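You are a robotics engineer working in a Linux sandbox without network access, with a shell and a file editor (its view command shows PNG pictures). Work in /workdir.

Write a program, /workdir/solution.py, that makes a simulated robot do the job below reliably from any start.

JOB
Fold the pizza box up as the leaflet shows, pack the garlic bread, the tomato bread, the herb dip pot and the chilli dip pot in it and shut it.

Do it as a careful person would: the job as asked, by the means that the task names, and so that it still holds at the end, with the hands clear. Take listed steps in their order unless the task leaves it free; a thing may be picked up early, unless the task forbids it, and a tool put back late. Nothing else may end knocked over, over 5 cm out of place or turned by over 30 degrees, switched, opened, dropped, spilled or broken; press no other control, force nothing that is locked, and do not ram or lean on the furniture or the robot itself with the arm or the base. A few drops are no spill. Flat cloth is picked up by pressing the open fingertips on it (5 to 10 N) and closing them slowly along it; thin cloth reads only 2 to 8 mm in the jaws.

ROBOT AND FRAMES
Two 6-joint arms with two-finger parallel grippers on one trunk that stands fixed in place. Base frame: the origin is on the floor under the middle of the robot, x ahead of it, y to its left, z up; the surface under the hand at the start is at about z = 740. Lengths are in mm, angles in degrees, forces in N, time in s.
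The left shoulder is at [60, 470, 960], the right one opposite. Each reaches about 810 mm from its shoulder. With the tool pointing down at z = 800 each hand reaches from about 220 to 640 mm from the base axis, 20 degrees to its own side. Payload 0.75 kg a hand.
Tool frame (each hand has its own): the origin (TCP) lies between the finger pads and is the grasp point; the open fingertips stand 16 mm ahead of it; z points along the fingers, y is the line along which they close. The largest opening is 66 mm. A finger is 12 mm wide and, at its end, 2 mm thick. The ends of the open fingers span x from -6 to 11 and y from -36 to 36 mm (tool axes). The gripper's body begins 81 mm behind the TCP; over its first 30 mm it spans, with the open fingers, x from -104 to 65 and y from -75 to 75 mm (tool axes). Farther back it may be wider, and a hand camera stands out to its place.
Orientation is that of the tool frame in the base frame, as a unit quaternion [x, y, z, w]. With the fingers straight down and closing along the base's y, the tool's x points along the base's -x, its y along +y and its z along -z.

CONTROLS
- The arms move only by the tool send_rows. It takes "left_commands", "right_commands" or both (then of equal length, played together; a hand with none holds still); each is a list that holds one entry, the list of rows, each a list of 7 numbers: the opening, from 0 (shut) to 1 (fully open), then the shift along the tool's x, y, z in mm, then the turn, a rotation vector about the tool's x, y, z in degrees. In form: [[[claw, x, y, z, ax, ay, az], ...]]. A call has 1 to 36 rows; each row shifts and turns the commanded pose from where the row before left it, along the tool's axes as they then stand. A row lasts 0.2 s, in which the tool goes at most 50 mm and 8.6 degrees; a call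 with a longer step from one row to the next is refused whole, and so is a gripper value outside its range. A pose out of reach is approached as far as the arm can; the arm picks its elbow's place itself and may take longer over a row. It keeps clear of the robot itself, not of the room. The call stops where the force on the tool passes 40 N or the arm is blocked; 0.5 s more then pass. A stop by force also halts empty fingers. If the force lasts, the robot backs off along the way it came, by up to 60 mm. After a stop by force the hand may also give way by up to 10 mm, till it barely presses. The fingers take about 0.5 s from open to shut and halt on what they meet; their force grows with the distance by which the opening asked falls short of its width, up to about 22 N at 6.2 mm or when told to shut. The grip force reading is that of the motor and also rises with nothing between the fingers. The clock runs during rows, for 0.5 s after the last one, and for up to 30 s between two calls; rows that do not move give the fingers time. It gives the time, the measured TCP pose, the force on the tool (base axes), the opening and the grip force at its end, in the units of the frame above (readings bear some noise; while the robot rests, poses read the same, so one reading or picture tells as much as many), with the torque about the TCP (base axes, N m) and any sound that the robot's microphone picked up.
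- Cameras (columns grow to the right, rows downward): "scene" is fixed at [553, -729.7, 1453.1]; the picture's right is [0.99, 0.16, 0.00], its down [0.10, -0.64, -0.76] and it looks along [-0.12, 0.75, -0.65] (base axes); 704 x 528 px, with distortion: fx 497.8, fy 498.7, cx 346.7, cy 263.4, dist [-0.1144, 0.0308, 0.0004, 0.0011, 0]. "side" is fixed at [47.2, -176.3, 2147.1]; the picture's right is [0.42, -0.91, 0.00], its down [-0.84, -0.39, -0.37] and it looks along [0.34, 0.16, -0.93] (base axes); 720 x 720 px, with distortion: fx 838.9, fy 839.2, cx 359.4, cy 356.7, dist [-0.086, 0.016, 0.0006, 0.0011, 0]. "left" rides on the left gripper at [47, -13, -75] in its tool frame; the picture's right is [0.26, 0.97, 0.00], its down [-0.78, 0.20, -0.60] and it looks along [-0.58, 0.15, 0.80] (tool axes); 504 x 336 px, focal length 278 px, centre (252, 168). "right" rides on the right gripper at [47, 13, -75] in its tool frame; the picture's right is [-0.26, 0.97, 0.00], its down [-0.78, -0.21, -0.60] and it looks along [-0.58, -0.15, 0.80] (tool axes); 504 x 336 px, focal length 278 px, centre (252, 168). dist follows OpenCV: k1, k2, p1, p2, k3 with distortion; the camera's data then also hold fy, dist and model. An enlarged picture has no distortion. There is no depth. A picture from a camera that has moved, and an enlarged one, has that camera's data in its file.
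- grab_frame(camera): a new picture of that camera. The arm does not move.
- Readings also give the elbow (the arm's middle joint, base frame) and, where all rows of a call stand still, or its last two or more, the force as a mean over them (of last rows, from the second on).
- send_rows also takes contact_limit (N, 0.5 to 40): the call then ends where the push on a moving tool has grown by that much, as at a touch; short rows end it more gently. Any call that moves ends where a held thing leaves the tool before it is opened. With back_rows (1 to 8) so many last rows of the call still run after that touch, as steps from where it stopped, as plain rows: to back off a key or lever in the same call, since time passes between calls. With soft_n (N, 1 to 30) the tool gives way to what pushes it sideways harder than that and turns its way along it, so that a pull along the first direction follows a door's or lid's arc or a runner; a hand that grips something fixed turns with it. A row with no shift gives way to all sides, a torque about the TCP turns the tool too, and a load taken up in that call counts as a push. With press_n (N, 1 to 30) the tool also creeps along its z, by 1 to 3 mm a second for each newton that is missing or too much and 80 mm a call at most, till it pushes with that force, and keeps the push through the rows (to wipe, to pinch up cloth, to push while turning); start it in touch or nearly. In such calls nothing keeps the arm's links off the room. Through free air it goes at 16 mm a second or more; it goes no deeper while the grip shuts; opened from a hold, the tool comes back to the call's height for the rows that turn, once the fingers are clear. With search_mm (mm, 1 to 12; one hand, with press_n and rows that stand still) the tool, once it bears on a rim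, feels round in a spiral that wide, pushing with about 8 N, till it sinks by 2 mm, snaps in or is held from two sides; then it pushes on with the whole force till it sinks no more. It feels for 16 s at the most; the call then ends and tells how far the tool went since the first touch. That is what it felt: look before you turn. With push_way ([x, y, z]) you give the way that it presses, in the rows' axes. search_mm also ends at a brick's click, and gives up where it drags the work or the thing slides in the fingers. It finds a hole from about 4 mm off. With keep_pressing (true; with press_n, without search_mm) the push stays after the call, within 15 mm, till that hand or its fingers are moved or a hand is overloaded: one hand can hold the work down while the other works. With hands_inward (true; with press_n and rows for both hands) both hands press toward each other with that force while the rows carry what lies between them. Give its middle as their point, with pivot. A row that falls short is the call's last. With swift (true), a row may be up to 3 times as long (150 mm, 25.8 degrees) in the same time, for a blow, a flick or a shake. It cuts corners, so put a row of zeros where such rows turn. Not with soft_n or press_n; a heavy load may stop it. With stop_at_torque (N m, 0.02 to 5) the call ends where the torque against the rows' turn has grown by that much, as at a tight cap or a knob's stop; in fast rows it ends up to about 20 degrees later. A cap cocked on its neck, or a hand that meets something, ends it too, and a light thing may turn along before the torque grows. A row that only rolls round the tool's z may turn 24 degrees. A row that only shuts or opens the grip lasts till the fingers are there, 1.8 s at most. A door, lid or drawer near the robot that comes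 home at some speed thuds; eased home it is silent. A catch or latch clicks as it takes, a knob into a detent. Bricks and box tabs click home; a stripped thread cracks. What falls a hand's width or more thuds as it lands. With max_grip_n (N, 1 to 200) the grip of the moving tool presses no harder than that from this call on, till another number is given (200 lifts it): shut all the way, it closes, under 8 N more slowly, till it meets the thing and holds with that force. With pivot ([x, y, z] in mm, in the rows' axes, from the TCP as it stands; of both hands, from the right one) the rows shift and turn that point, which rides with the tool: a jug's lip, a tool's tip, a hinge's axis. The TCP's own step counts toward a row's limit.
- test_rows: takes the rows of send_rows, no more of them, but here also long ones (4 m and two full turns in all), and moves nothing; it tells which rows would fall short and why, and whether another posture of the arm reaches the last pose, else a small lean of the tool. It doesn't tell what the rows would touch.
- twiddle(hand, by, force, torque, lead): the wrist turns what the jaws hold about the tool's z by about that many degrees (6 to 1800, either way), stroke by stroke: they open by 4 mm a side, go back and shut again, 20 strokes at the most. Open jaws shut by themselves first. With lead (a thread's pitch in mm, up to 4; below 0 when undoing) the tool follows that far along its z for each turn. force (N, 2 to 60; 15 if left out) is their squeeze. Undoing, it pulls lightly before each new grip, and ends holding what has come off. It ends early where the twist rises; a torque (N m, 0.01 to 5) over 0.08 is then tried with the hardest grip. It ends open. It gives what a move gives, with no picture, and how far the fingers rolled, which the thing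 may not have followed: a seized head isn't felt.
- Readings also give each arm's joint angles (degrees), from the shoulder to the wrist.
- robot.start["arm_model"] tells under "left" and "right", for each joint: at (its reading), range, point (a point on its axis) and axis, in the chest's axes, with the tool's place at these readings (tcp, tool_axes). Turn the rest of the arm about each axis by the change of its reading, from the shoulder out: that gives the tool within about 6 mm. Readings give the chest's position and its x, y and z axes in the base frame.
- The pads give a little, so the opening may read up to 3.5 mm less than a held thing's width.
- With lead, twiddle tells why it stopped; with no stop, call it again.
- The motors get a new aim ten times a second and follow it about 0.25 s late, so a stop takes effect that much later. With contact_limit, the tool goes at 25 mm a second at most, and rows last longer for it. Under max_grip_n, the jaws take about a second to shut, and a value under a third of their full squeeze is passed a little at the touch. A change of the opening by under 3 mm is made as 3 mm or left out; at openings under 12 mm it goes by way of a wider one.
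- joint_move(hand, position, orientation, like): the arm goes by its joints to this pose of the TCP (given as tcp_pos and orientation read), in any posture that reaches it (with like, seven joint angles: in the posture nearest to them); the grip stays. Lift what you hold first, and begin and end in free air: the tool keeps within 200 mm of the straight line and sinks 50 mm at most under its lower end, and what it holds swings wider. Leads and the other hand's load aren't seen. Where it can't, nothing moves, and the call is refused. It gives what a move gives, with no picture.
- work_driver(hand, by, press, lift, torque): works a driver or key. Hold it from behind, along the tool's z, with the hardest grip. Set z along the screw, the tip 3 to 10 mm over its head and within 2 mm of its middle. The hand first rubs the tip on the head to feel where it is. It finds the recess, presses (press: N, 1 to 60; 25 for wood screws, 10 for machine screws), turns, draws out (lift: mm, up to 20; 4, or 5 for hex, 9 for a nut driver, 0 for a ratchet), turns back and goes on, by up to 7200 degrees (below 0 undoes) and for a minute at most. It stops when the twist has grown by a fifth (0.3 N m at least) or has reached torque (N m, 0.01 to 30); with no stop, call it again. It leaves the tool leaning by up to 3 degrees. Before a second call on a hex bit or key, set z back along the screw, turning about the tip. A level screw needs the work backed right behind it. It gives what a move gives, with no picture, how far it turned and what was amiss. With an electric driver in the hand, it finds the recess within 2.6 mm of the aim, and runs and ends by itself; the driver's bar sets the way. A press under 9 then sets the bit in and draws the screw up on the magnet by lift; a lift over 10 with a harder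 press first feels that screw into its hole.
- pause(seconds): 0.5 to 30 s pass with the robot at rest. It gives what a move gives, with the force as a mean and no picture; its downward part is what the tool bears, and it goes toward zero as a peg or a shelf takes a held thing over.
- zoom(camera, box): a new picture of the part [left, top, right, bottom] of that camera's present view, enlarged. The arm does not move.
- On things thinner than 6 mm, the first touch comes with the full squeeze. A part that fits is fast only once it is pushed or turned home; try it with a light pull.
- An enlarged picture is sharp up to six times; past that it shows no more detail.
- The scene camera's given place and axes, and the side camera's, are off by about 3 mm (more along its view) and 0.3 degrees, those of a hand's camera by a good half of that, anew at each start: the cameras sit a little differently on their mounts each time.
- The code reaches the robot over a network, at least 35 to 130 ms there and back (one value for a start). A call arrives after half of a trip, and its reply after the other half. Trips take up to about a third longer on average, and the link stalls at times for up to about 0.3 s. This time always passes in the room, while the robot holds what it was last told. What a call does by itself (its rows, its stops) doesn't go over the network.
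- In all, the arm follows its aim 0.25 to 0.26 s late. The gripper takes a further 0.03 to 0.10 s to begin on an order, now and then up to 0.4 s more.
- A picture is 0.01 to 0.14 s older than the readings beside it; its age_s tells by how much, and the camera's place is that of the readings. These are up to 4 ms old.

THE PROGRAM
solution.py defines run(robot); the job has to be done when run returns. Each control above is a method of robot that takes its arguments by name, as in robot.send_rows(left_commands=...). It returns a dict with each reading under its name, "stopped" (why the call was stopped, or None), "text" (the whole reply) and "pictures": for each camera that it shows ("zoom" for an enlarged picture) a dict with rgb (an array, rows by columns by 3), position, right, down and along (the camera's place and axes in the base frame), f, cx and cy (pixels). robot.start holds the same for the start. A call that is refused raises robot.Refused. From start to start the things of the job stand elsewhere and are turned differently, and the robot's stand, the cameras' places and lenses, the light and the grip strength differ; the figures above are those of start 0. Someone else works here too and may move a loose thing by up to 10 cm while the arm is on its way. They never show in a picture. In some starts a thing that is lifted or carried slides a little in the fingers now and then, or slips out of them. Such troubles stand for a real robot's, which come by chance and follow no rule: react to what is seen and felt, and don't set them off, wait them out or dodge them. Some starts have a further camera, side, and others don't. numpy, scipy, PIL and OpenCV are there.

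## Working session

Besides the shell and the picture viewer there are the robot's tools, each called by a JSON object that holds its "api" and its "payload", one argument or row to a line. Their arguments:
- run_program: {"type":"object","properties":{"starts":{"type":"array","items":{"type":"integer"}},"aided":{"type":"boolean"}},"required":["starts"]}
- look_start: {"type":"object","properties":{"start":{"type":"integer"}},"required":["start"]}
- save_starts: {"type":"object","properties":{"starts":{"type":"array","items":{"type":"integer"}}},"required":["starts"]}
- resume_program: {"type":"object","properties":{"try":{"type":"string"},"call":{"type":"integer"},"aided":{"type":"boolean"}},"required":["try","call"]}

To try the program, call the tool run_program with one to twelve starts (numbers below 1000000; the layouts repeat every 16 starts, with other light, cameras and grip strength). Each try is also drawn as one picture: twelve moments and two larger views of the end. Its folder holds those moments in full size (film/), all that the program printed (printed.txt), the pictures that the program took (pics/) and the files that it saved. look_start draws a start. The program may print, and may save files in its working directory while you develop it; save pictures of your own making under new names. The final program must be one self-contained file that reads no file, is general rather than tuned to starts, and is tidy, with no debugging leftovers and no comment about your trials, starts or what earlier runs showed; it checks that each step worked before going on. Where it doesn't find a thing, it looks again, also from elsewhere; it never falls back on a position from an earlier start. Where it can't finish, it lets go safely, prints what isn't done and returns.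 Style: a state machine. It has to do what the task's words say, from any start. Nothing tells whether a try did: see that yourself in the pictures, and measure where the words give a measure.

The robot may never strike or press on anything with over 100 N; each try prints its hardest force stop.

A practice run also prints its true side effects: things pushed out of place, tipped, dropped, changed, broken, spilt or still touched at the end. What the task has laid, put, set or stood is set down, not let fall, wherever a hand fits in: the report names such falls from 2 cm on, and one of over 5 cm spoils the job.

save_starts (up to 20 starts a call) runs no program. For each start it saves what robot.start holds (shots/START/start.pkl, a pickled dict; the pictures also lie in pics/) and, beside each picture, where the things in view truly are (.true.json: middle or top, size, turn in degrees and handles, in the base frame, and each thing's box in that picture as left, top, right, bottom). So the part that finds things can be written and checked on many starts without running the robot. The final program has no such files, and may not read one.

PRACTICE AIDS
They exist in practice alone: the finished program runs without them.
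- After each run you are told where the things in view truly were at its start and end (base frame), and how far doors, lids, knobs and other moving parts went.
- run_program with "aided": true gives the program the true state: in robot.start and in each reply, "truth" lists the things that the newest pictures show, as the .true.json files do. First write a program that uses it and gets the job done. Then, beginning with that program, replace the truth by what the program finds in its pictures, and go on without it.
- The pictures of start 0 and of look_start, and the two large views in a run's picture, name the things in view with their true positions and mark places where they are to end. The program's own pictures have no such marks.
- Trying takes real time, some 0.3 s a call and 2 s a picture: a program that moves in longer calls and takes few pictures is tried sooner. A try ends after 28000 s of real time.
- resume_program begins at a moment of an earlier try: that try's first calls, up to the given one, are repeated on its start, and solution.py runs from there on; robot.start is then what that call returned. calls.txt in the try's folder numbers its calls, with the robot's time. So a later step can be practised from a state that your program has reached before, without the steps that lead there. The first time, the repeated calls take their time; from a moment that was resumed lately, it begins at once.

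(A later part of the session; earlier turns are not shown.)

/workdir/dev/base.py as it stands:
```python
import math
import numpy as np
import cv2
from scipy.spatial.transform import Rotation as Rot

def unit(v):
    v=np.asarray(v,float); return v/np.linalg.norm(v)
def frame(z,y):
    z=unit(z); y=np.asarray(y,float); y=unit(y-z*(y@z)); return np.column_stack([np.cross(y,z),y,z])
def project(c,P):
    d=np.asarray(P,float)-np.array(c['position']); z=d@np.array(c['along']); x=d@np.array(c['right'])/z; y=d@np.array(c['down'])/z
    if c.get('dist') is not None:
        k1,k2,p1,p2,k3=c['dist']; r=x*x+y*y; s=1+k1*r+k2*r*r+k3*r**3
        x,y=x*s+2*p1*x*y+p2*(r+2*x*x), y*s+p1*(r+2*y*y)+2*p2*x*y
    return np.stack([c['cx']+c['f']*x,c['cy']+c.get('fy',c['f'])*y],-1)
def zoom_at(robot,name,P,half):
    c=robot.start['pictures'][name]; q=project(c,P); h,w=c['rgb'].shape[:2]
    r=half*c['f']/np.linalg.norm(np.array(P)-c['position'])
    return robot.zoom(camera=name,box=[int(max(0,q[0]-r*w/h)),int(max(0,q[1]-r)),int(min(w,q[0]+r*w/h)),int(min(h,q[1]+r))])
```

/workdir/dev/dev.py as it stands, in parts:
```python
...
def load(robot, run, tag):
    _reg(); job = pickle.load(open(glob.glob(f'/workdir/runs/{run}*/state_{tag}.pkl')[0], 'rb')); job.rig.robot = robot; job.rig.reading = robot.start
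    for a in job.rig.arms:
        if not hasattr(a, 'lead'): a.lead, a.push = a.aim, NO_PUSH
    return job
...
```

```bash
cd /workdir; cat exp/lib.py; cat exp/e18.py; cat dev/dev.py
```

```text
class Fr:
    def __init__(s, O, B): s.O, s.B = O, B; s.U, s.V = B[:,0], B[:,1]
    def P(s, u, v, z): return s.O + s.B @ vec(u, v, z)
    def D(s, u, v, z): return s.B @ vec(u, v, z)
    def __iter__(s): return iter((s.O, s.B))
def axes(housing, lean=None):
    """fingers down, the housing toward a level direction; the wrist leans by a vector of degrees"""
    R = tool_axes(-Z, np.cross(Z, housing))
    if lean is not None and np.linalg.norm(lean) > 0: R = turn(np.cross(Z, lean), np.linalg.norm(lean)) @ R
    return R
def hold(arm, f, u, v, R, P=15, gap=50):
    arm.swing_to(f.P(u, v, 70), R, gap)
    arm.move(At(f.P(u, v, 8)), At(f.P(u, v, 3), step=3), At(push=-P * Z))
def leave(arm, up=70):
    arm.move(At(push=NO_PUSH), At(arm.pose_at(arm.aim)[0] + Z * up))
def raise_wall(job, arm, f, hinge, out, L, R, end, N=7, gap=66, r_end=34, dbg=True):
    off = -np.sign(R[:,1] @ out) * R[:,1] * (gap / 2 + .5)
    def pt(r, a): return hinge + out * (r * cos(a) + 1.5 * sin(a)) + Z * (r * sin(a) - 1.5 * cos(a))
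    arm.swing_to(pt(L + 5, 0) + off + 60 * Z, R, gap)
    arm.move(At(pt(L + 5, 0) + off + 6 * Z), At(pt(L + 5, 0) + off, step=3), At(push=-3 * Z))
    show(arm, 'down', f)
    arm.move(At(pt(L, 0) + off, step=3), At(push=-1 * Z - N * out))
    show(arm, 'edge', f)
    way = []
    for a in np.arange(10, end + 1, 10):
        k = np.clip((a - 30) / 40, 0, 1)
        way.append(At(pt(L + (r_end - L) * k, a) + off, push=-N * (1 - k) * (out * cos(a) + Z * sin(a))))
    arm.move(*way)
    look(job.rig, hinge, 130, 'side'); show(arm, f'at{end}', f)
    arm.move(At(pt(r_end + 5, end - 25) + off), At(pt(r_end + 5, end - 45) + off), At(pt(r_end + 50, end - 45) + off))
    look(job.rig, hinge, 130, 'side'); show(arm, 'off', f)
def pry(job, arm, edge, out, R, roll=40, N=11, P=18, swing=2.0, tilt=2.2):
    ax = np.cross(out, Z)
    R = turn(ax, -tilt) @ R
    p0 = edge - out * 30 + Z * (1.9 + 5.5 * abs(R[2, 0]))
    arm.swing_to(p0 + 60 * Z, R, 66)
    arm.move(At(p0 + 6 * Z)); arm.settle()
    arm.move(At(p0, step=4), At(push=-P * Z)); m = arm.read('wrist_torque') @ ax
    arm.grip(46, rows=1, max_grip_n=N)
    w = float(arm.read('gripper_width')); piv = p0 - out * w / 2
    o = [f"pry M{m:.2f} -> M{arm.read('wrist_torque') @ ax:.2f} w{w} f{arm.read('finger_force')} F{arm.read('contact_force')[2]:.0f}"]
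    for a0, a1 in ((0, roll / 2), (roll / 2, roll)):
        arm.move(*[At(piv + turn(ax, a) @ (p0 - piv), turn(ax, a) @ R) for a in np.linspace(a0, a1, 4)[1:]], swing=swing)
        o.append(f"| w{arm.read('gripper_width')} f{arm.read('finger_force')} F{arm.read('contact_force')[2]:.0f}")
    print(*o)
    arm.move(At(push=-8*Z), At(gap=66, rows=2), max_grip_n=200)
    p, R = arm.pose_at(arm.aim)
    arm.move(At(push=NO_PUSH), At(p - R[:, 2] * 25 + 30 * Z))
def push_over(job, arm, f, hinge, out, L, R, start, end, gap=66, r_end=32):
    off = -np.sign(R[:,1] @ out) * R[:,1] * (gap / 2 + .5)
    def pt(r, a, t=1.5): return hinge + out * (r * cos(a) + t * sin(a)) + Z * (r * sin(a) - t * cos(a))
    sink = min(14, L * sin(start) - 5)
    arm.swing_to(pt(L + 10, start) + off + 50 * Z, R, gap)
    way = [At(pt(L, start) + 10 * out + off - sink * Z), At(pt(L, start) + off - sink * Z)]
    for a in np.linspace(start, 80, 6)[1:]:
        way.append(At(pt(L - 3, a) + off - sink * Z))
    for a in np.linspace(90, end, 8):
        way.append(At(pt(r_end, a, 1.5 + 2 * max(0, -cos(a))) + off))
    arm.move(*way)
    look(job.rig, hinge, 130, 'side'); show(arm, f'at{end}', f)
    arm.move(*[At(pt(r_end + 3, a) + off) for a in np.linspace(end, 70, 6)[1:]], At(pt(r_end + 50, 75) + off))
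    f = Fr(*look(job.rig, hinge, 130, 'side')); show(arm, 'off', f)
    return f
def ease(arm, q):
    """how much room a posture has, in degrees"""
    if q is None: return -1
    d = np.degrees(q)
    return min((d - np.degrees(LOW)).min(), (np.degrees(HIGH) - d).min(), d[4] - 5, (d[2] - 25) * 0.8, 25)
def choose(arm, options, poses):
    """options: (cost, R); poses(R) -> list of (p, R)"""
    best = None
    for cost, R in options:
        q, room = None, 99
        for p, A in poses(R):
            q = arm.solve(p, A, q); room = min(room, ease(arm, q))
            if q is None: break
        if room > 0 and (best is None or room - cost > best[0]): best = (room - cost, R, cost, room)
    if best is None: raise Trouble('no posture')
    return best[1]
def across(out, leans=(0, 8, 16, 24, 32)):
    ax = np.cross(out, Z)
    return [(0.6 * abs(l), turn(out, l) @ axes(s * ax)) for s in (1, -1) for l in sorted(set(leans) | {-x for x in leans})]
class Nut:
    def __init__(s, arm, anchor, out, P=22, top=42):
        s.arm, s.a, s.out, s.ax, s.P = arm, anchor, out, np.cross(out, Z), P
        s.R = choose(arm, across(out), lambda R: [s.pose(f, w, R) for f, w in ((-3, 66), (top / 2, 60), (top, 55), (top, 5))])
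        s.a = anchor + Z * 5.5 * abs(s.R[2, 0])
        print('lean', np.degrees(np.arcsin(s.R[2, 0])).round(), 'q', np.degrees(arm.solve(*s.pose(0, 66))))
    def pose(s, f, w, R=None):
        T = turn(s.ax, f)
        return s.a + T @ s.out * w / 2, T @ (s.R if R is None else R)
    def w(s): return float(s.arm.read('gripper_width'))
    def st(s):
        a = s.arm; p, R = a.pose(); tip = p - np.sign(R[:, 1] @ s.out) * R[:, 1] * s.w() / 2 - s.a
        return f"w{s.w():.0f} f{a.read('finger_force'):.0f} M{a.read('wrist_torque') @ s.ax:.2f} F({a.read('contact_force') @ s.out:.0f},{a.read('contact_force')[2]:.0f}) tip({tip @ s.out:.1f},{tip[2]:.1f})"
def ang(rig, P, key):
    look(rig, P, 110, 'side'); t = rig.tr['pizza box ' + key]; b = rig.tr['pizza box']
    return f"A={t['now']} @{b['centre'][0]:.0f},{b['centre'][1]:.0f},{b['yaw']:.0f}"
def anyway(arm, p, leans=(0, 8, 16, 24, 32), spins=range(0, 360, 30), cost=lambda h: 0):
    back = unit((arm.shoulder - p) * [1, 1, 0])
    return [(0.6 * l + cost(turn(Z, s) @ X), axes(turn(Z, s) @ X, l * back)) for s in spins for l in leans]
def drag(job, f, g, P=8):
    rig = job.rig; spots = {job.left: vec(0, 50, 3), job.right: vec(0, -235, 3)}; Rs = {}
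    w = rotvec(g.B @ f.B.T)
    for a, s in spots.items():
        Rs[a] = choose(a, across(f.U), lambda R: [(f.P(*s), R), (g.P(*s), from_rotvec(w) @ R)])
    rig.play({a: a.sweep(a.solve(f.P(*s) + 60 * Z, Rs[a]), 40) for a, s in spots.items()})
    rig.play({a: a.line([At(f.P(*s) + 6 * Z), At(f.P(*s), step=4), At(push=-P * Z)]) for a, s in spots.items()})
    n = int(max(np.linalg.norm(g.P(*s) - f.P(*s)) for s in spots.values()) / 6) + 2
    rig.play({a: a.line([At(g.P(*s), from_rotvec(w) @ Rs[a], rows=n)]) for a, s in spots.items()})
    for a in spots: show(a, 'dragged', g)
    rig.play({a: a.line([At(push=NO_PUSH), At(g.P(*s) + 60 * Z)]) for a, s in spots.items()})
def pry2(arm, hinge, out, L, N=12, top=44, log=None):
    n = Nut(arm, hinge - out * (62 - L), out, top=top)
    p, R = n.pose(-2.6, 66)
    arm.swing_to(p + 60 * Z, R, 66); arm.move(At(p + 6 * Z)); arm.settle()
    arm.move(At(p, step=4), At(push=-n.P * Z)); o = [n.st()]
    arm.grip(0, max_grip_n=N); o.append(n.st())
    for fi in (2, 8, 18, 30, top):
        arm.move(At(*n.pose(fi, n.w()))); o.append(f"w{n.w():.0f}")
    print(*o, n.st(), log and log(), sep=' | ')
    arm.move(At(gap=66, push=-8 * Z, rows=3), max_grip_n=200)
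    p, R = arm.pose_at(arm.aim)
    arm.move(At(push=NO_PUSH), At(p + 12 * out + 20 * Z), At(p + 12 * out + 60 * Z))
def over(arm, hinge, out, L, start, end, log=None, F=4, depth=12):
    def pt(a):
        r = L * cos(a) * out + L * sin(a) * Z - depth * Z if a <= 90 else (L - depth) * (cos(a) * out + sin(a) * Z) + 3 * (sin(a) * out - cos(a) * Z)
        return hinge + vec(r[0], r[1], max(r[2], 2)) - 33.5 * out
    def force(a): return F * a / 180 * (-sin(a) * out + cos(a) * Z) - 3 * np.clip((80 - a) / 30, 0, 1) * (cos(a) * out + sin(a) * Z)
    R = choose(arm, across(out), lambda R: [(pt(start) + 10 * out, R), (pt(90), R), (pt(end), R)])
    arm.swing_to(pt(start) + 8 * out + 60 * Z, R, 66); arm.move(At(pt(start) + 8 * out)); arm.settle()
    arm.move(At(pt(start), step=4), At(push=force(start)))
    last = start
    for stop in (60, 90, 120, 150, end):
        arm.move(*[At(pt(a), push=force(a)) for a in np.linspace(last, stop, 5)[1:]]); last = stop
        d = arm.pose()[0] - pt(stop); Fm = arm.read('contact_force')
        print(stop, f"miss({d @ out:.0f},{d[2]:.0f}) F({Fm @ out:.0f},{Fm[2]:.0f})", log and log())
    arm.move(At(push=-15 * Z, rows=3)); print('pressed', log and log())
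    arm.move(At(push=NO_PUSH), *[At(pt(a)) for a in np.linspace(end, 90, 5)[1:]], At(pt(90) + 15 * out + 40 * Z)); print('off', log and log())
def clamp(arm, hinge, out, L, start, top, log=None, deep=26, back=0, place=None, during=None):
    ax = np.cross(out, Z)
    def edge(a): return hinge + out * (L * cos(a) + 1.5 * sin(a)) + Z * (L * sin(a) - 1.5 * cos(a))
    d = min(deep, edge(start)[2] - hinge[2] - 6.5)
    def w(a): return d * cos(a) / sin(a) + 3 / sin(a)
    def mid(a): return edge(a) - out * w(a) / 2 - d * Z
    def rolled(a, R): return hinge + turn(ax, a) @ (mid(90) - hinge), turn(ax, a) @ R
    R = choose(arm, across(out), lambda R: [(mid(start) + 60 * Z, R), (mid(start), R), rolled(0, R), rolled(top / 2, R), rolled(top, R)])
    arm.swing_to(mid(start) + 60 * Z, R, min(66, w(start) + 22)); arm.move(At(mid(start))); arm.settle(1.5)
    st = lambda: f"w{arm.read('gripper_width'):.1f} f{arm.read('finger_force'):.0f} M{arm.read('wrist_torque') @ ax:.2f} F({arm.read('contact_force') @ out:.0f},{arm.read('contact_force')[2]:.0f}) {log and log()}"
    arm.grip(0, max_grip_n=200)
    arm.move(*[At(mid(a), push=-3 * Z) for a in np.linspace(start, 90, 8)[1:]])
    if top:
        arm.move(*[At(*rolled(a, R)) for a in np.linspace(0, top, 9)[1:]]); print('  roll', st())
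        if during: during(lambda a: At(*rolled(a, R)))
        arm.move(*[At(*rolled(a, R)) for a in np.linspace(top, back, 7)[1:]])
    if place:
        f, g = place; p, R = arm.pose_at(arm.aim); T = g.B @ f.B.T
        arm.move(At(g.O + T @ (p - f.O), T @ R, push=NO_PUSH), step=10)
    arm.move(At(gap=40, push=NO_PUSH, rows=3)); arm.shift(50 * Z); print('  off', log and log())
def leaning(out, tilts=(0, 10, 20), leans=(0, 8, 16, 24, 32)):
    ax = np.cross(out, Z)
    return [(c + 0.5 * abs(t), turn(ax, t) @ R) for c, R in across(out, leans) for t in tilts]
def ear(arm, f, su, sv, wall, log, r=40, start=0, end_gap=13, cost=lambda R: 0):
    out, fw = su * f.U, sv * f.V
    a = out * cos(wall) + Z * sin(wall); n = -out * sin(wall) + Z * cos(wall)
    H = f.P(su * 91.5, sv * 93.5, 1.5) + 39 * a
    def at(b, gap, R):
        e = fw * cos(b) + n * sin(b); m = -fw * sin(b) + n * cos(b)
        K = H + r * e - (1.5 + 6 * max(cos(b), 0) + 9 * max(sin(b), 0)) * m
        y = R[:, 1] * np.sign(R[:, 1] @ out)
        return At(K + 14 * R[:, 2] + y * gap / 2, R, gap, push=m * max(b, 0) / 70)
    plan = [(start - 18, 30), (0, 30), (20, 40), (40, 55), (60, 66), (80, 66), (100, 66), (120, 62), (135, 54), (150, 40)]
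    R = choose(arm, [(c + cost(R), R) for c, R in leaning(out)], lambda R: [at(b, g, R)[:2] for b, g in plan])
    s = at(*plan[0], R)
    arm.swing_to(s.p + 50 * Z, R, 30); arm.move(s); arm.settle(1.5)
    arm.move(*[at(b, g, R) for b, g in plan[1:7]], step=10); o = [f'lean {R[:,2] @ f.B * 57}', log()]
    arm.move(*[at(b, g, R) for b, g in plan[7:]], step=10); o.append(log())
    last = f.P(su * 91.5, sv * 93.5, 1.5) - fw * r - R[:, 2] * 25 - out * 4
    arm.move(At(last, gap=end_gap, push=NO_PUSH, rows=4), At(rows=2)); o += [f"w{arm.read('gripper_width')} f{arm.read('finger_force')}", log()]
    arm.move(At(last - out * 12, gap=60, rows=3), At(last - out * 12 + 60 * Z)); print(*o, 'off', log(), sep=' | ')
def hold2(arm, f, u, v, P=20, away=None):
    p = f.P(u, v, 3)
    hold(arm, f, u, v, choose(arm, [(c + (0 if away is None else 20 * (R[:, 0] @ away > 0)), R) for c, R in across(f.U)], lambda R: [(p, R)]), P=P, gap=50)
def two(rig, P, *keys):
    look(rig, P, 80, 'side'); b = rig.tr['pizza box']
    return '/'.join(str(rig.tr['pizza box ' + k]['now']) if 'pizza box ' + k in rig.tr else '?' for k in keys) + f" @{b['centre'][0]:.0f},{b['centre'][1]:.0f},{b['yaw']:.0f}"
def chain(a, psi, r, t=0):
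    """(v, z) of a point on the inner wall, t off its middle plane to the outer side"""
    m = (a + psi) / 2
    return vec(96.3 + 47.7 * cos(a) + 7 * cos(m) + r * cos(psi) + t * sin(psi), 1.5 + 47.7 * sin(a) + 7 * sin(m) + r * sin(psi) - t * cos(psi))
def front(rig, f):
    look(rig, f.P(0, 110, 30), 110, 'side'); T = rig.tr; b = T['pizza box']
    g = lambda k: f"{T['pizza box ' + k]['now']:.0f}" if 'pizza box ' + k in T else '?'
    return f"FW {g('front wall')} {g('wall top')} {g('inner wall')} ears {g('right front ear')} {g('left front ear')} sides {g('right side')} {g('left side')} @{b['centre'][0]:.0f},{b['centre'][1]:.0f},{b['yaw']:.0f}"
def hold_base(arm, f, P=18):
    p = f.P(0, -55, 4.5)
    hold(arm, f, 0, -55, choose(arm, [(0.3 * abs(t), turn(f.V, t) @ axes(-f.V, -l * f.V)) for l in (25, 32) for t in (0, -10, -20)], lambda R: [(p, R), (p + 70 * Z, R)]), P=P, gap=12)
def nudge(arm, f, s, v, log, to=97):
    out = s * f.U; h = f.P(s * 91.5, v, 1.5)
    def pt(a): return h + out * (48 * cos(a) + 1.5) + Z * 34 - out * 20
    R = choose(arm, across(out), lambda R: [(pt(55), R), (pt(to), R), (pt(55) + 50 * Z, R)])
    arm.swing_to(pt(55) + 50 * Z, R, 40); arm.move(At(pt(55)), At(pt(to), step=6)); a = log()
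    arm.move(At(pt(60), step=1.5)); arm.shift(50 * Z); print('nudged', a, '->', log())
def roll_over(L, f, log, fw=87):
    rig = L.rig; log()
    a0=rig.tr['pizza box front wall']['now']; ps0=a0+rig.tr['pizza box wall top']['now']+rig.tr['pizza box inner wall']['now']
    R=choose(L,across(f.V),lambda R:[(f.P(0,150,80),R),(f.P(0,90,20),R)])
    R=turn(f.U,-15)@R; y=R[:,1]*np.sign(R[:,1]@f.V)
    def st(a,ps,gap=None,F=0,dv=0):
        if ps<=105: e=chain(a,ps,47.7,1.5)+vec(6+dv,-12)
        else: e=chain(a,ps,33,2.5)+vec(2*sin(ps),0)
        if gap is None: gap=min(66,(98.5-e[0])/(y@f.V))
        return At(f.P(0,*e)+y*gap/2,R,gap,push=F*(-sin(ps)*f.V+cos(ps)*Z))
    L.swing_to(st(a0,ps0,50,0,10).p+50*Z,R,50); L.move(st(a0,ps0,50,0,10))
    for way in ([(a0,ps0,50),(65,85,50,1),(78,105,50,1),(80,120,60,2),(82,135,66,2),(fw-3,150,66,2)],[(fw-2,165,66,3),(fw,180,60,4)],[(fw,195,48,4),(fw,210,None,5)],[(90,225,None,5),(90,240,None,5)],[(90,255,None,4)]):
        stop=L.move(*[st(*x) for x in way],step=6); print(way[-1],L.pose()[0]@f.B-st(*way[-1]).p@f.B,L.read('gripper_width'),L.read('finger_force'),L.read('contact_force')@f.B,log())
        if stop: return
    L.move(At(f.P(0,93,20),turn(f.U,15)@R,0,NO_PUSH,rows=4),At(rows=3)); print('squeeze',L.read('gripper_width'),log())
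    L.grip(40,3); L.shift(70*Z); print('off',log())
def ang(rig, P, key):
    for cam, half in (('side', 110), ('scene', 90), ('scene', 40)):
        snap(rig, P, half, cam)
        if 'pizza box ' + key in rig.tr and 'pizza box' in rig.tr:
            t, b = rig.tr['pizza box ' + key], rig.tr['pizza box']
            return f"A={t['now']} @{b['centre'][0]:.0f},{b['centre'][1]:.0f},{b['yaw']:.0f}"
    return '?'

def now(rig, key, default): return rig.tr.get('pizza box ' + key, {'now': default})['now']
def raise_front(job, f, log):
    rig = job.rig; L, Rt = job.left, job.right
    pry2(L,f.P(0,151,3),f.V,47.7); print('rest',log()); f=Fr(*true_frame(rig))
    psi=now(rig,'wall top',6)+now(rig,'inner wall',13)
    hold_base(Rt,f)
    e=chain(0,psi,47.7,1.5); d=e[1]-8; w=d*cos(psi)/sin(psi)+3/sin(psi)
    def mid(a,ps,w): e=chain(a,ps,47.7,1.5); return f.P(0,e[0]-w/2,e[1]-d)
    R=choose(L,across(f.V),lambda R:[(mid(0,psi,w),R),(mid(90,100,4),R)])
    L.swing_to(mid(0,psi,w)+60*Z,R,min(66,w+20)); L.move(At(mid(0,psi,w))); L.settle(1.5); L.grip(0)
    L.move(*[At(mid(*x)) for x in ((20,45,10),(45,70,6),(70,90,3),(88,105,3))],step=6); rig.call('pause',seconds=5); print(log())
    L.move(At(mid(65,80,3)),step=8); L.grip(66,3); L.shift(40*Z); print('off',log())
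    return f
def _swing(self, p, R, gap=None):
    if self.solve(p, R) is None: raise Trouble(f'cannot reach {p}')
    p0, R0 = self.pose_at(self.aim); lift = lambda a: vec(a[0], a[1], max(a[2], TABLE + 105))
    path = self.line([At(lift(p0), push=NO_PUSH)]) if p0[2] < TABLE + 104 else []
    q0 = path[-1][0] if path else self.aim
    keep = self.aim; self.aim = q0; q = self.solve(lift(p), R); mid = self.sweep(q, gap)
    P = np.array([self.pose_at(x[0])[0] for x in mid])
    if P[:, 2].min() < TABLE + 90 or np.abs(q - q0)[3:5].max() > 1.5: print('  swing', np.degrees(q0), np.degrees(q), P.min(0), P.max(0))
    self.aim = q; g0 = self.gap; self.gap = g0 if gap is None else gap; end = self.line([At(p, push=NO_PUSH)]); self.aim, self.gap = keep, g0
    self.trim = np.zeros(6)
    return self.rig.play({self: path + mid + end})
Arm.swing_to = _swing
def ear2(arm, f, su, sv, log, r=44, end=152, wall=84, z=14):
    out, fw = su * f.U, sv * f.V; axis = np.cross(fw, -out)
    H = f.P(su * (91.5 + 30 * cos(wall)), sv * 93.5, 30)
    def at(b, flip, lean, gap=None, up=0):
        T = turn(axis, b); R = turn(f.U, lean) @ T @ axes(flip * fw)
        g = 6 + 30 * abs(sin(lean) * sin(b)); m = T @ -out
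        return At(H + T @ fw * r + m * (g - 3) / 2 * 0.5 + R[:, 2] * (30 - z) + up * Z, R, gap or g, push=m * b / 100)
    flip, lean = choose(arm, [(0.6 * abs(l) + 8 * (fl > 0 and sv < 0), (fl, l)) for fl in (1, -1) for l in (0, -8, -16, -24, -30, 8, 16)], lambda o: [at(b, *o)[:2] for b in range(0, 161, 20)])
    s = at(0, flip, lean, 24); arm.swing_to(s.p + 60 * Z, s.R, 24); arm.move(s); arm.settle(1.5); arm.move(at(0, flip, lean)._replace(rows=2))
    o = [f'flip {flip} lean {lean}']
    for a, b in ((0, 40), (40, 100), (100, end)):
        arm.move(*[at(x, flip, lean) for x in np.linspace(a, b, 6)[1:]]); o.append(log())
    arm.rig.call('pause', seconds=7)
    arm.move(*[at(x, flip, lean) for x in np.linspace(end, 90, 5)[1:]], at(90, flip, lean, 24)._replace(rows=2, push=NO_PUSH), at(90, flip, lean, 24, 60)._replace(push=NO_PUSH))
    print(*o, 'off', log(), sep=' | ')
def roll_over(L, f, log, fw=80, limit=22):
    rig = L.rig; log()
    a0=now(rig,'front wall',50); ps0=a0+now(rig,'wall top',9)+now(rig,'inner wall',15)
    R=choose(L,across(f.V),lambda R:[(f.P(0,150,80),R),(f.P(0,90,20),R)])
    R=turn(f.U,-15)@R; y=R[:,1]*np.sign(R[:,1]@f.V)
    def st(a,ps,gap=None,F=0,dv=0):
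        if ps<=105: e=chain(a,ps,47.7,1.5)+vec(9+dv,-12)
        else: e=chain(a,ps,33,2.5)+vec(4*max(sin(ps),0)+3*np.clip((230-ps)/40,0,1),0)
        if gap is None: gap=min(66,(98.5+25*cos(a)-e[0])/(y@f.V))
        return At(f.P(0,*e)+y*gap/2,R,gap,push=F*(-sin(ps)*f.V+cos(ps)*Z))
    L.swing_to(st(a0,ps0,50,0,10).p+50*Z,R,50); L.move(st(a0,ps0,50,0,10))
    for way in ([(a0,ps0,50),(65,85,50,1),(75,105,50,1),(fw,120,60,2),(fw,135,66,2),(fw,150,66,2)],[(fw,165,66,3),(fw,180,66,4)],[(fw,195,56,4)],[(fw,210,None,5)],[(fw+3,225,None,5)],[(88,240,None,5)],[(90,255,None,4)]):
        stop=L.move(*[st(*x) for x in way],step=6); print(way[-1],L.pose()[0]@f.B-st(*way[-1]).p@f.B,L.read('gripper_width'),L.read('finger_force'),L.read('contact_force')@f.B,log())
        if stop or L.read('contact_force')[2]>limit: return
    L.move(At(f.P(0,93,20),turn(f.U,15)@R,0,NO_PUSH,rows=4),At(rows=3)); print('squeeze',L.read('gripper_width'),log())
    L.grip(40,3); L.shift(70*Z); print('off',log())
def run(robot):
    job=load(robot,'035','front'); rig=job.rig; L,Rt=job.left,job.right
    f=Fr(*look(rig,job.origin,150,'side')); log=lambda: front(rig,f)
    L.shift(30*Z)
    for s in (-1,1): nudge(L,f,s,40,log,104); L.shift(50*Z)
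    save(job,'front')
    roll_over(L,f,log)
    leave(L);leave(Rt); job.home(L,Rt); look(rig,f.O,170,'scene'); look(rig,f.O,170,'side'); save(job,'locked')
# development helpers, appended after the src modules
import pickle, os, time, glob
from PIL import Image
np.set_printoptions(precision=1, suppress=True, linewidth=200)
def DEBUG(*a): print(*a)
_call = Rig.call
def _logged(self, control, **kw):
    r = _call(self, control, **kw)
    self.n = getattr(self, 'n', 0) + 1
    if 'truth' in r: self.tr = {t['name']: t for t in r['truth']}
    if r.get('stopped'): print('  STOP', self.reading['time_s'], r['stopped'][:150])
    for l in r['text'].split('\n'):
        if 'sound' in l.lower() or 'heard' in l.lower() or 'short' in l.lower(): print('  >>', self.reading['time_s'], l[:150])
    return r
Rig.call = _logged
import sys, types
def _reg():
    m = types.ModuleType('devmod'); sys.modules['devmod'] = m
    for k, v in list(globals().items()):
        if isinstance(v, type) and v.__module__ in (__name__, 'devmod'): v.__module__ = 'devmod'; setattr(m, k, v)
def save(job, tag):
    _reg(); rig = job.rig; robot = rig.robot; rig.call('pause', seconds=0.5); rig.robot = None
    pickle.dump(job, open(f'state_{tag}.pkl', 'wb')); rig.robot = robot
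    print('SAVED', tag, 'call', rig.n, 't', rig.reading['time_s'])
def load(robot, run, tag):
    _reg(); job = pickle.load(open(glob.glob(f'/workdir/runs/{run}*/state_{tag}.pkl')[0], 'rb')); job.rig.robot = robot; job.rig.reading = robot.start
    for a in job.rig.arms:
        if not hasattr(a, 'lead'): a.lead, a.push = a.aim, NO_PUSH
    return job
def angles(rig):
    T = getattr(rig, 'tr', {}); b = T.get('pizza box')
    sh = lambda k: ''.join(w[0] for w in k[10:].split()).upper() if k[10:] != 'lid' else 'LID'
    return f"box {b and (b['centre'], b['yaw'], b['tilt'])} " + ' '.join(f"{sh(k)}={t['now']}" for k, t in sorted(T.items()) if 'now' in t and k.startswith('pizza') and abs(t['now']) > 0.4)
def show(arm, tag='', frame=None):
    p, R = arm.pose(); a, A = arm.pose_at(arm.aim)
    o, B = frame if frame else (vec(0, 0, TABLE), np.eye(3))
    print(f"[{arm.rig.n} {arm.rig.reading['time_s']}] {tag} {arm.name[0]}", B.T @ (p - o), 'miss', B.T @ (p - a), 'F', B.T @ arm.read('contact_force'), 'w', arm.read('gripper_width'), arm.read('finger_force'), angles(arm.rig))
def snap(rig, P, half=150, cam='scene'):
    v = View(rig.pics0[cam]); q = v.project(np.array(P, float)); w, h = v.size
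    r = half * v.f[0] / np.linalg.norm(P - v.p)
    return rig.call('zoom', camera=cam, box=[int(max(0, q[0] - r * w / h)), int(max(0, q[1] - r)), int(min(w, q[0] + r * w / h)), int(min(h, q[1] + r))])
def true_frame(rig):
    b = rig.tr['pizza box']; return vec(*b['centre'][:2], TABLE), turn(Z, b['yaw'] - 180)
def look(rig, P, half=70, cam='scene'):
    snap(rig, P, half, cam); return true_frame(rig)
def pick_roll(arm, p, R):
    qs = [(arm.solve(p, A), A) for A in (R, R @ turn(Z, 180))]
    return min([x for x in qs if x[0] is not None], key=lambda x: abs(x[0][5]))[1]
```

```bash
cd /workdir; cat src/b_cam.py src/d_blank.py src/m_job.py; cat dev/z.sh dev/mos.py dev/lay.py; cat runs/036_start0/printed.txt; ls runs/036_start0 runs/036_start0/pics | head -60
```

```text
# ------------------------------------------------------------------- cameras

class View:
    """A picture and the camera that took it."""

    def __init__(self, picture):
        self.rgb = np.asarray(picture["rgb"])
        self.p = np.array(picture["position"], float)
        self.R = np.column_stack([picture["right"], picture["down"], picture["along"]])
        self.f = vec(picture["f"], picture.get("fy", picture["f"]))
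        self.c = vec(picture["cx"], picture["cy"])
        self.dist = np.array(picture["dist"], float) if "dist" in picture else None
        self.size = vec(*self.rgb.shape[1::-1])
        self.hidden = np.zeros(self.rgb.shape[:2], np.uint8)

    def placed(self, p, R):
        other = object.__new__(View)
        other.__dict__.update(self.__dict__, p=p, R=R)
        return other

    def moved(self, x, about):
        """The view from a camera that is shifted by x[:3] and turned by x[3:] about a point."""
        R = from_rotvec(x[3:])
        return self.placed(about + R @ (self.p - about) + x[:3], R @ self.R)

    def project(self, P):
        d = (P - self.p) @ self.R
        a = d[..., :2] / np.maximum(d[..., 2:], 1.0)
        if self.dist is not None:
            k1, k2, p1, p2, k3 = self.dist
            x, y = np.clip(a[..., 0], -1.5, 1.5), np.clip(a[..., 1], -1.5, 1.5)
            r = x * x + y * y
            s = 1 + k1 * r + k2 * r * r + k3 * r**3
            a = np.stack([x * s + 2 * p1 * x * y + p2 * (r + 2 * x * x),
                          y * s + p1 * (r + 2 * y * y) + 2 * p2 * x * y], -1)
        return self.c + self.f * a

    def rays(self, pixels):
        a = (np.asarray(pixels, float).reshape(-1, 2) - self.c) / self.f
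        if self.dist is not None:
            a = cv2.undistortPoints(a[:, None], np.eye(3), self.dist)[:, 0]
        return np.c_[a, np.ones(len(a))] @ self.R.T

    def on_level(self, pixels, z):
        d = self.rays(pixels)
        return self.p + d * ((z - self.p[2]) / np.minimum(d[:, 2], -1e-3))[:, None]

    def normals(self, P, along, out):
        """Pixels of edge points, and the picture's unit vectors across the edge, to the side `out`."""
        q = self.project(P)
        n = (self.project(P + along) - q)[:, ::-1] * [1, -1]
        n /= np.maximum(np.linalg.norm(n, axis=1), 1e-9)[:, None]
        return q, n * np.where(((self.project(P + out) - q) * n).sum(1) < 0, -1, 1)[:, None]


def sample(image, pixels, order=1, outside=np.nan):
    return map_coordinates(image, [pixels[..., 1] - 0.5, pixels[..., 0] - 0.5], order=order, cval=outside)


def steps_down(image, hidden, q, n, reach, least):
    """Where the image falls most steeply along each normal: the offsets, and which are found."""
    s = np.arange(-reach - 1.5, reach + 1.6, 0.5)
    line = q[:, None] + s[None, :, None] * n[:, None]
    profile = sample(image, line)
    fall = np.nan_to_num(profile[:, :-4] - profile[:, 4:]) * (sample(hidden, line[:, 2:-2], 0, 1) == 0)
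    s = s[2:-2]
    k = np.clip(np.argmax(fall * np.exp(-(s / reach)**2 / 2), 1), 1, len(s) - 2)
    a, b, c = (fall[np.arange(len(k)), k + i] for i in (-1, 0, 1))
    offset = s[k] + 0.25 * np.clip((a - c) / np.minimum(a - 2 * b + c, -1e-6), -2, 2)
    return offset, (b > least) & (a > 0) & (c > 0)


def warmth(rgb):
    """High on cardboard, about zero on the robot and the floor, low on the blue table."""
    a = cv2.GaussianBlur(rgb.astype(np.float32), (0, 0), 0.7)
    return a[..., 0] - a[..., 2]


# ------------------------------------------------------------ the flat blank

HALF_OUTLINE = [
    [(0, 198.7), (32, 198.7), (35.5, 201.7), (65, 201.7), (69.5, 198.7), (85, 198.7), (88.5, 151), (88.5, 147.5)],
    [(95, 148), (95, 154.5), (127.5, 154.5), (137.5, 134), (137.5, 94), (139.5, 94), (139.5, -92), (137.5, -92),
     (137.3, -128), (127, -147), (95, -147)],
    [(87.5, -150), (94, -151), (100, -154.5), (110, -164.5), (118.7, -177), (127, -193.5), (127, -303.5),
     (87.5, -320), (87.5, -327), (82, -328), (70, -365.8), (0, -365.8)]]


def outline_points():
    """Points on the upper edge of the flat blank in its own frame, and their outward normals."""
    points, normals = [], []
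    for run in HALF_OUTLINE:
        for a, b in zip(np.array(run), np.array(run[1:])):
            length = np.linalg.norm(b - a)
            if length > 8:
                for t in np.arange(2.5, length - 2, 4) / length:
                    points.append([*(a + t * (b - a)), 3])
                    normals.append([(a - b)[1] / length, (b - a)[0] / length, 0])
    mirror = vec(-1, 1, 1)
    return np.r_[points, points * mirror], np.r_[normals, normals * mirror]


def top_view(view, image, corner, shape, mm, z, outside=np.nan):
    """The image as it lies on a level plane: index i runs along x and j along y."""
    i, j = np.indices(shape)
    P = np.stack([corner[0] + mm * i, corner[1] + mm * j, np.full(shape, z)], -1)
    return sample(image, view.project(P), outside=outside)


def search_blank(views):
    """Tries the blank's shape all over the table. Returns its middle, its turn and how well it fits."""
    corner, shape, mm = vec(-100, -750), (280, 400), 4.0
    evidence = np.zeros(shape, np.float32)
    for view in views:
        tint = warmth(view.rgb) / (view.rgb.sum(-1, dtype=np.float32) + 60)
        tint = np.nan_to_num(top_view(view, tint, corner, shape, mm, TABLE))
        evidence += np.clip((np.abs(tint) - 0.04) / 0.04, 0, 1) * np.sign(tint)
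    half = np.concatenate(HALF_OUTLINE)
    ring = np.r_[half, half[::-1] * [-1, 1]]
    best = (-1, None, None)
    for yaw in range(-180, 180, 3):
        inner = np.zeros((201, 201), np.uint8)
        cv2.fillPoly(inner, [np.round((ring @ turn(Z, yaw)[:2, :2].T)[:, ::-1] / mm + 100).astype(np.int32)], 1)
        rim = cv2.dilate(inner, np.ones((13, 13))) - inner
        border = inner - cv2.erode(inner, np.ones((13, 13)))
        kernel = inner / inner.sum() + border / border.sum() - 1.5 * rim / rim.sum()
        score = cv2.filter2D(evidence, -1, kernel.astype(np.float32), borderType=cv2.BORDER_CONSTANT)
        at = np.unravel_index(np.argmax(score), shape)
        if score[at] > best[0]:
            best = (score[at], vec(*(corner + mm * np.array(at)), TABLE), yaw)
    return best[1], best[2], best[0] / 3.5 / len(views)


def fit_to_blank(view, origin, yaw, about, reaches, spread):
    """Shifts and turns a camera about a point till the flat blank's outline fits its picture.

    Returns the correction, its information matrix and how many edge points fit."""
    P, N = outline_points()
    B = turn(Z, yaw)
    P, N = origin + P @ B.T, N @ B.T
    warm = warmth(view.rgb)
    hidden = cv2.dilate(((view.rgb.max(-1) < 75) & (np.abs(warm) < 14)).astype(np.uint8), np.ones((7, 7)))
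    x, prior = np.zeros(6), np.diag(1 / np.repeat(spread, 3)**2)
    for reach in reaches:
        seen = view.moved(x, about)
        Q = P - np.outer(((seen.p - P) * N).sum(1) > 0, 3 * Z)
        q, n = seen.normals(Q, np.cross(N, Z), N)
        offset, found = steps_down(warm, hidden, q, n, reach, 22)
        hits = q + offset[:, None] * n
        found &= (np.nan_to_num(sample(warm, hits + 2.5 * n), nan=99) < 30) & ((Q - seen.p) @ seen.R[:, 2] > 30)
        Q, n, hits = Q[found], n[found], hits[found]
        for _ in range(4):
            r, J = jacobian(lambda x: ((view.moved(x, about).project(Q) - hits) * n).sum(1), x)
            w = 1 / (1 + (6 * r / reach)**2)**2 / (0.2 * reach)**2
            information = J.T @ (J * w[:, None])
            x = x - np.linalg.solve(information + prior, J.T @ (w * r) + prior @ x)
    return x, information, int((np.abs(r) < 0.8).sum())


def calibrate(arm, shots, origin, yaw):
    """Fits the arm's build errors to pictures of the flat blank. Returns how many pictures agree."""
    arm.find_mount([view for view, _ in shots])
    for reaches, spread in (((45, 32, 22, 14, 8, 5, 3), (12, 5)), ((12, 6, 3, 3), (6, 1.5))):
        sightings = []
        for view, q in shots:
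            tcp, R = forward(arm.shoulder, q, arm.error)
            x, information, count = fit_to_blank(arm.in_room(view, q), origin, yaw, tcp, reaches, spread)
            if count > 40:
                doubt = np.linalg.inv(information + 1e-4 * np.eye(6)) + np.diag(np.repeat([0.35, 0.1], 3)**2)
                sightings.append((q, tcp + x[:3], from_rotvec(x[3:]) @ R, np.linalg.cholesky(np.linalg.inv(doubt)).T))
        if not sightings:
            return 0

        def misfit(e):
            poses = [forward(arm.shoulder, q, e) for q, *_ in sightings]
            return np.concatenate([weight @ np.r_[p - tcp, rotvec(R @ axes.T)]
                                   for (p, R), (_, tcp, axes, weight) in zip(poses, sightings)] + [e / ERROR_SPREAD])

        fit = least_squares(misfit, arm.error, loss="soft_l1", max_nfev=25)
        arm.error = fit.x
    misses = np.linalg.norm(fit.fun[:6 * len(sightings)].reshape(-1, 6), axis=1)
    DEBUG(arm.name, "calib", misses, arm.error, arm.mount)
    return int((misses < 5).sum())


# ------------------------------------------------------------------- the job

DOWN = tool_axes(-Z, Y)
# The hand's turn about the vertical, its pitch and roll, and the camera's distance from the blank.
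CALIBRATION_VIEWS = [(-135, 30, 0, 330), (-95, 15, 25, 290), (-60, 25, -15, 340), (-10, 0, 0, 280),
                     (0, 25, 20, 330), (50, 15, -25, 280), (95, 25, 10, 340), (135, 35, -10, 300)]


class Job:
    def __init__(self, robot):
        self.rig = Rig(robot)
        self.left, self.right = self.rig.arms
        self.fixed = {name: View(picture) for name, picture in robot.start["pictures"].items() if name not in HANDS}
        self.origin, self.yaw = None, None

    def home(self, *arms):
        for arm in arms:
            p, R = arm.pose_at(arm.aim)
            if p[2] < TABLE + 100:
                arm.move(At(vec(p[0], p[1], TABLE + 100), push=NO_PUSH))
        self.rig.play({arm: arm.sweep(arm.solve(vec(300, 460 * arm.side, TABLE + 260), DOWN), OPEN) for arm in arms})

    def grab(self, name):
        view = View(self.rig.call("grab_frame", camera=name)["pictures"][name])
        return view.placed(self.fixed[name].p, self.fixed[name].R)

    def enlarge(self, name, points, margin):
        """An enlarged picture from a fixed camera of the room around some points."""
        whole = self.fixed[name]
        q = whole.project(points)
        middle = (q.min(0) + q.max(0)) / 2
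        half = np.ptp(q, axis=0) / 2 + margin * whole.f[0] / np.linalg.norm(points.mean(0) - whole.p)
        half = whole.size * np.clip((half / whole.size).max(), 1 / 12, 0.5)
        middle = np.clip(middle, half, whole.size - half)
        box = np.r_[middle - half, middle + half].round().astype(int).tolist()
        return View(self.rig.call("zoom", camera=name, box=box)["pictures"]["zoom"]).placed(whole.p, whole.R)

    def survey(self):
        for arm in self.rig.arms:
            arm.resync()
        self.home(self.left, self.right)
        origin, yaw, score = search_blank([self.grab(name) for name in self.fixed])
        rim = origin + outline_points()[0] @ turn(Z, yaw).T
        close = {name: self.enlarge(name, rim, 25) for name in self.fixed}
        x, _, count = fit_to_blank(close["scene"], origin, yaw, origin, (20, 12, 8, 5, 3), (10, 1))
        self.origin, self.yaw = origin - x[:3] * [1, 1, 0], yaw - x[5]
        for name, view in close.items():
            x, _, count = fit_to_blank(view, self.origin, self.yaw, self.origin, (14, 8, 5, 3, 3), (6, 0.5))
            DEBUG(name, x, count)
            self.fixed[name] = self.fixed[name].moved(x, self.origin)
        for arm, v in ((self.left, 70), (self.right, -170)):
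            shots = []
            for spin, pitch, roll, distance in CALIBRATION_VIEWS:
                R = turn(Z, (spin - 42) * arm.side) @ DOWN @ turn(Y, pitch) @ turn(X, roll * arm.side)
                sight = R @ unit(vec(-0.45, 0.15 * arm.side, 0.8))
                p = self.origin + turn(Z, self.yaw) @ vec(0, v, 0) - distance * sight + R @ vec(-47, 0, 91)
                p[2] = max(p[2], TABLE + 110)
                p[0] = min(p[0], 520)
                q = arm.solve(p, R)
                while q is None or q[2] < 0.6:
                    p += 20 * unit(arm.shoulder - p)
                    q = arm.solve(p, R)
                self.rig.play({arm: arm.sweep(q)})
                shots.append((arm.raw_view(), arm.joints()))
            calibrate(arm, shots, self.origin, self.yaw)
            self.home(arm)

#!/bin/bash
# z.sh cols width first count [pattern]: mosaic of the newest run's pictures
cd /workdir; d=${RUN:-$(ls -d runs/* | tail -1)}
python3 dev/mos.py $1 $2 $(ls $d/pics/*${5:-zoom}*.png | grep -v /000_ | tail -n $3 | head -${4:-99})
import sys
from PIL import Image,ImageDraw
# mos.py cols width files...
cols=int(sys.argv[1]); w=int(sys.argv[2]); fs=sys.argv[3:]
ims=[Image.open(f).convert('RGB') for f in fs]
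ims=[i.resize((w,int(i.height*w/i.width)),Image.LANCZOS) for i in ims]
h=max(i.height for i in ims); rows=(len(ims)+cols-1)//cols
o=Image.new('RGB',(w*cols,h*rows))
for k,i in enumerate(ims):
    ImageDraw.Draw(i).text((3,3),fs[k].split('/')[-1],fill=(255,255,0)); o.paste(i,((k%cols)*w,(k//cols)*h))
o.save('/tmp/a.png')
import json,glob,pickle,numpy as np,cv2
exec(open('/workdir/src/a_geom.py').read()); exec(open('/workdir/src/b_cam.py').read()); exec(open('/workdir/src/d_blank.py').read())
def truth(n):
    T={}
    for f in glob.glob(f'/workdir/shots/{n}/pics/*.true.json'):
        d=json.load(open(f))
        for t in (d if isinstance(d,list) else d['things']): T.setdefault(t['name'],t)
    return T
if __name__=='__main__':
  ims=[]
  for n in range(16):
    T=truth(n); b=T['pizza box']; O=vec(*b['centre']); B=turn(Z,b['yaw']-180)
    S=pickle.load(open(f'/workdir/shots/{n}/start.pkl','rb'))
    print(n,O[:2],(b['yaw'])%360-180,[(k[:4],np.round((vec(*T[k]['centre'])-O)@B)[:2].tolist()) for k in ('herb dip pot','chilli dip pot','garlic bread','tomato bread') if k in T])
    v=View(S['pictures']['side'])
    im=np.stack([top_view(v,v.rgb[...,c].astype(np.float32),vec(150,-450),(220,340),3.0,740,0) for c in range(3)],-1)[::-1,::-1].astype(np.uint8).copy()
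    for s in (470,-470): cv2.circle(im,(int(340-(s+450)/3),int(220-(60-150)/3)),int(595/3),(255,0,0),1)
    cv2.putText(im,str(n),(5,20),0,0.7,(255,255,0),2); ims.append(im)
  cv2.imwrite('/tmp/a.png',np.vstack([np.hstack(ims[i*4:i*4+4]) for i in range(4)])[...,::-1])
nudged FW 50 9 15 ears 90 90 sides 92 70 @383,105,176 -> FW 50 9 15 ears 90 ? sides 83 70 @383,104,176
nudged FW 49 9 15 ears 90 90 sides 83 92 @381,105,177 -> FW 49 9 15 ears ? 90 sides 83 84 @380,105,177
SAVED front call 395 t 811.2
(80, 150, 66, 2) [3.7 1.2 4.4] 65.8 0.0 [-4.6  3.4  4.2] FW 91 17 24 ears 91 91 sides 83 84 @380,105,177
(80, 180, 66, 4) [ 3.5 -0.4  4.6] 66.1 0.6 [ 0.4 -0.7  6.6] FW 89 40 40 ears 92 92 sides 83 84 @380,105,177
(80, 195, 56, 4) [3.2 3.4 3.7] 56.6 1.3 [-1.2  0.2  9.1] FW 84 60 42 ears 93 93 sides 85 85 @380,105,177
(80, 210, None, 5) [3.1 5.9 3.1] 33.9 2.3 [ 0.2 -0.2  7.5] FW 82 73 51 ears 89 89 sides 89 89 @380,105,177
(83, 225, None, 5) [3.2 5.8 3. ] 31.6 1.9 [-0.5 -0.9  7.2] FW 86 79 59 ears 89 89 sides 89 89 @380,105,177
(88, 240, None, 5) [3.1 5.5 3.2] 28.8 1.2 [ 0.  -1.7  5.2] FW 88 89 58 ears 90 90 sides 89 89 @380,105,177
(90, 255, None, 4) [2.7 2.9 5.2] 21.6 2.0 [ 0.8 -2.5  7. ] FW 88 91 64 ears 90 90 sides 89 89 @380,105,177
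squeeze 17.6 FW 89 91 70 ears 90 90 sides 89 89 @380,105,177
off FW 51 50 36 ears 89 89 sides 83 84 @380,105,177
SAVED locked call 424 t 841.5
runs/036_start0:
calls.txt
film
film.png
pics
printed.txt
solution.py
state_front.pkl
state_locked.pkl

runs/036_start0/pics:
435_zoom.json
435_zoom.png
439_zoom.json
439_zoom.png
442_zoom.json
442_zoom.png
446_zoom.json
446_zoom.png
449_zoom.json
449_zoom.png
452_zoom.json
452_zoom.png
457_zoom.json
457_zoom.png
459_zoom.json
459_zoom.png
461_zoom.json
461_zoom.png
463_zoom.json
463_zoom.png
465_zoom.json
465_zoom.png
467_zoom.json
467_zoom.png
469_zoom.json
469_zoom.png
471_zoom.json
471_zoom.png
474_zoom.json
474_zoom.png
479_zoom.json
479_zoom.png
480_zoom.json
480_zoom.png
```

View /workdir/start0/pics/000_scene.png

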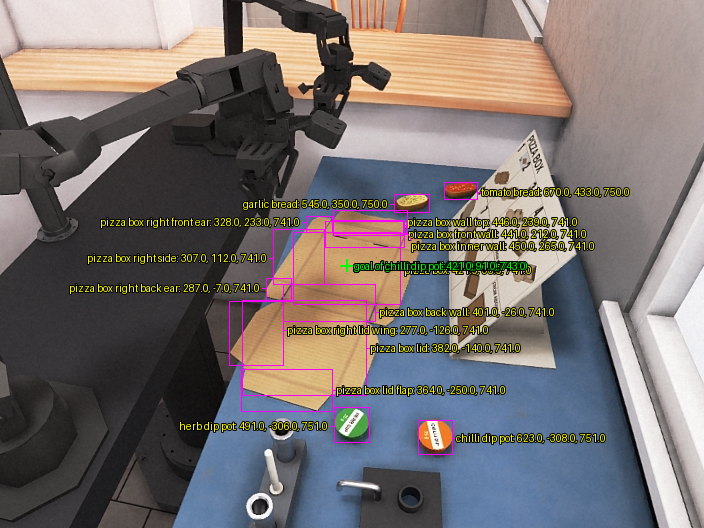

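```bash
cd /workdir; python3 dev/mos.py 3 480 runs/036_start0/pics/{467,469,471,474,479,480}_zoom.png; cat start0/pics/000_scene.json | head -30; python3 -c "
import json
d=json.load(open('shots/0/pics/000_side.true.json'))
for t in (d if isinstance(d,list) else d['things']): print(t)
" | cut -c1-330 | head -30
```

```text
{"position": [553.0, -729.7, 1453.1], "right": [0.9874, 0.1583, 0.0], "down": [0.1025, -0.6392, -0.7622], "along": [-0.1207, 0.7526, -0.6473], "f": 497.8, "cx": 346.7, "cy": 263.4, "fy": 498.7, "dist": [-0.1144, 0.0308, 0.0004, 0.0011, 0], "model": "radial", "age_s": 0.081}{'name': 'pizza box', 'centre': [421.0, 93.0, 741.0], 'size': [183.0, 193.0, 3.0], 'yaw': 170.0, 'tilt': 0, 'foot_top_z': [740.0, 743.0], 'box': [235, 348, 384, 490]}
{'name': 'garlic bread', 'centre': [545.0, 350.0, 750.0], 'size': [48.0, 89.0, 20.0], 'yaw': -57.0, 'tilt': 0, 'foot_top_z': [740.0, 760.0], 'box': [204, 278, 219, 288]}
{'name': 'pizza box inside', 'top': [421.0, 91.0, 743.0], 'size': [156.0, 156.0], 'yaw': 170.0}
{'name': 'tomato bread', 'centre': [670.0, 433.0, 750.0], 'size': [48.0, 90.0, 20.0], 'yaw': -63.0, 'tilt': 0, 'foot_top_z': [740.0, 760.0], 'box': [195, 210, 221, 253]}
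{'name': 'herb dip pot', 'centre': [491.0, -306.0, 751.0], 'size': [53.0, 53.0, 22.0], 'yaw': -114.0, 'tilt': 0, 'foot_top_z': [740.0, 762.0], 'box': [523, 457, 554, 488]}
{'name': 'chilli dip pot', 'centre': [623.0, -308.0, 751.0], 'size': [53.0, 53.0, 22.0], 'yaw': -76.0, 'tilt': 0, 'foot_top_z': [740.0, 762.0], 'box': [551, 392, 581, 422]}
{'name': 'pizza box right front ear', 'centre': [328.0, 233.0, 741.0], 'handles': [[336.0, 254.0, 741.0]], 'moves': 'turns', 'axis': [0.99, -0.17, 0.0], 'pivot': [322.0, 204.0, 741.0], 'now': -0.0, 'shut_open': [90.0, 0.0], 'box': [197, 412, 235, 450]}
{'name': 'pizza box front wall', 'centre': [441.0, 212.0, 741.0], 'moves': 'turns', 'axis': [0.99, -0.17, 0.0], 'pivot': [437.0, 188.0, 741.0], 'now': -0.0, 'shut_open': [90.0, 0.0], 'box': [212, 334, 296, 429]}
{'name': 'pizza box wall top', 'centre': [446.0, 239.0, 741.0], 'moves': 'turns', 'axis': [0.99, -0.17, 0.0], 'pivot': [445.0, 235.0, 741.0], 'now': -0.0, 'shut_open': [90.0, 0.0], 'box': [211, 334, 274, 412]}
{'name': 'pizza box inner wall', 'centre': [450.0, 265.0, 741.0], 'handles': [[453.0, 281.0, 741.0]], 'moves': 'turns', 'axis': [0.99, -0.17, 0.0], 'pivot': [446.0, 242.0, 741.0], 'now': 0.0, 'shut_open': [90.0, 0.0], 'box': [192, 322, 271, 410]}
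{'name': 'pizza box right side', 'centre': [307.0, 112.0, 741.0], 'moves': 'turns', 'axis': [0.17, 0.99, 0.0], 'pivot': [331.0, 108.0, 741.0], 'now': 0.0, 'shut_open': [90.0, 0.0], 'box': [219, 429, 323, 513]}
{'name': 'pizza box lid', 'centre': [382.0, -140.0, 741.0], 'moves': 'turns', 'axis': [-0.99, 0.17, 0.0], 'pivot': [397.0, -50.0, 741.0], 'now': 0.0, 'shut_open': [90.0, 0.0], 'box': [349, 460, 496, 566]}
{'name': 'pizza box right lid wing', 'centre': [277.0, -126.0, 741.0], 'handles': [[262.0, -135.0, 741.0]], 'moves': 'turns', 'axis': [0.17, 0.99, 0.0], 'pivot': [296.0, -126.0, 741.0], 'now': 0.0, 'shut_open': [90.0, 0.0], 'box': [350, 506, 437, 579]}
{'name': 'pizza box back wall', 'centre': [401.0, -26.0, 741.0], 'moves': 'turns', 'axis': [-0.99, 0.17, 0.0], 'pivot': [405.0, -3.0, 741.0], 'now': -0.0, 'shut_open': [90.0, 0.0], 'box': [325, 415, 381, 506]}
{'name': 'pizza box right back ear', 'centre': [287.0, -7.0, 741.0], 'handles': [[288.0, -28.0, 741.0]], 'moves': 'turns', 'axis': [-0.99, 0.17, 0.0], 'pivot': [291.0, 20.0, 741.0], 'now': 0.0, 'shut_open': [90.0, 0.0], 'box': [307, 491, 348, 525]}
{'name': 'pizza box lid flap', 'centre': [364.0, -250.0, 741.0], 'handles': [[361.0, -262.0, 741.0]], 'moves': 'turns', 'axis': [-0.99, 0.17, 0.0], 'pivot': [367.0, -230.0, 741.0], 'now': 0.0, 'shut_open': [90.0, 0.0], 'box': [442, 483, 510, 571]}
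```

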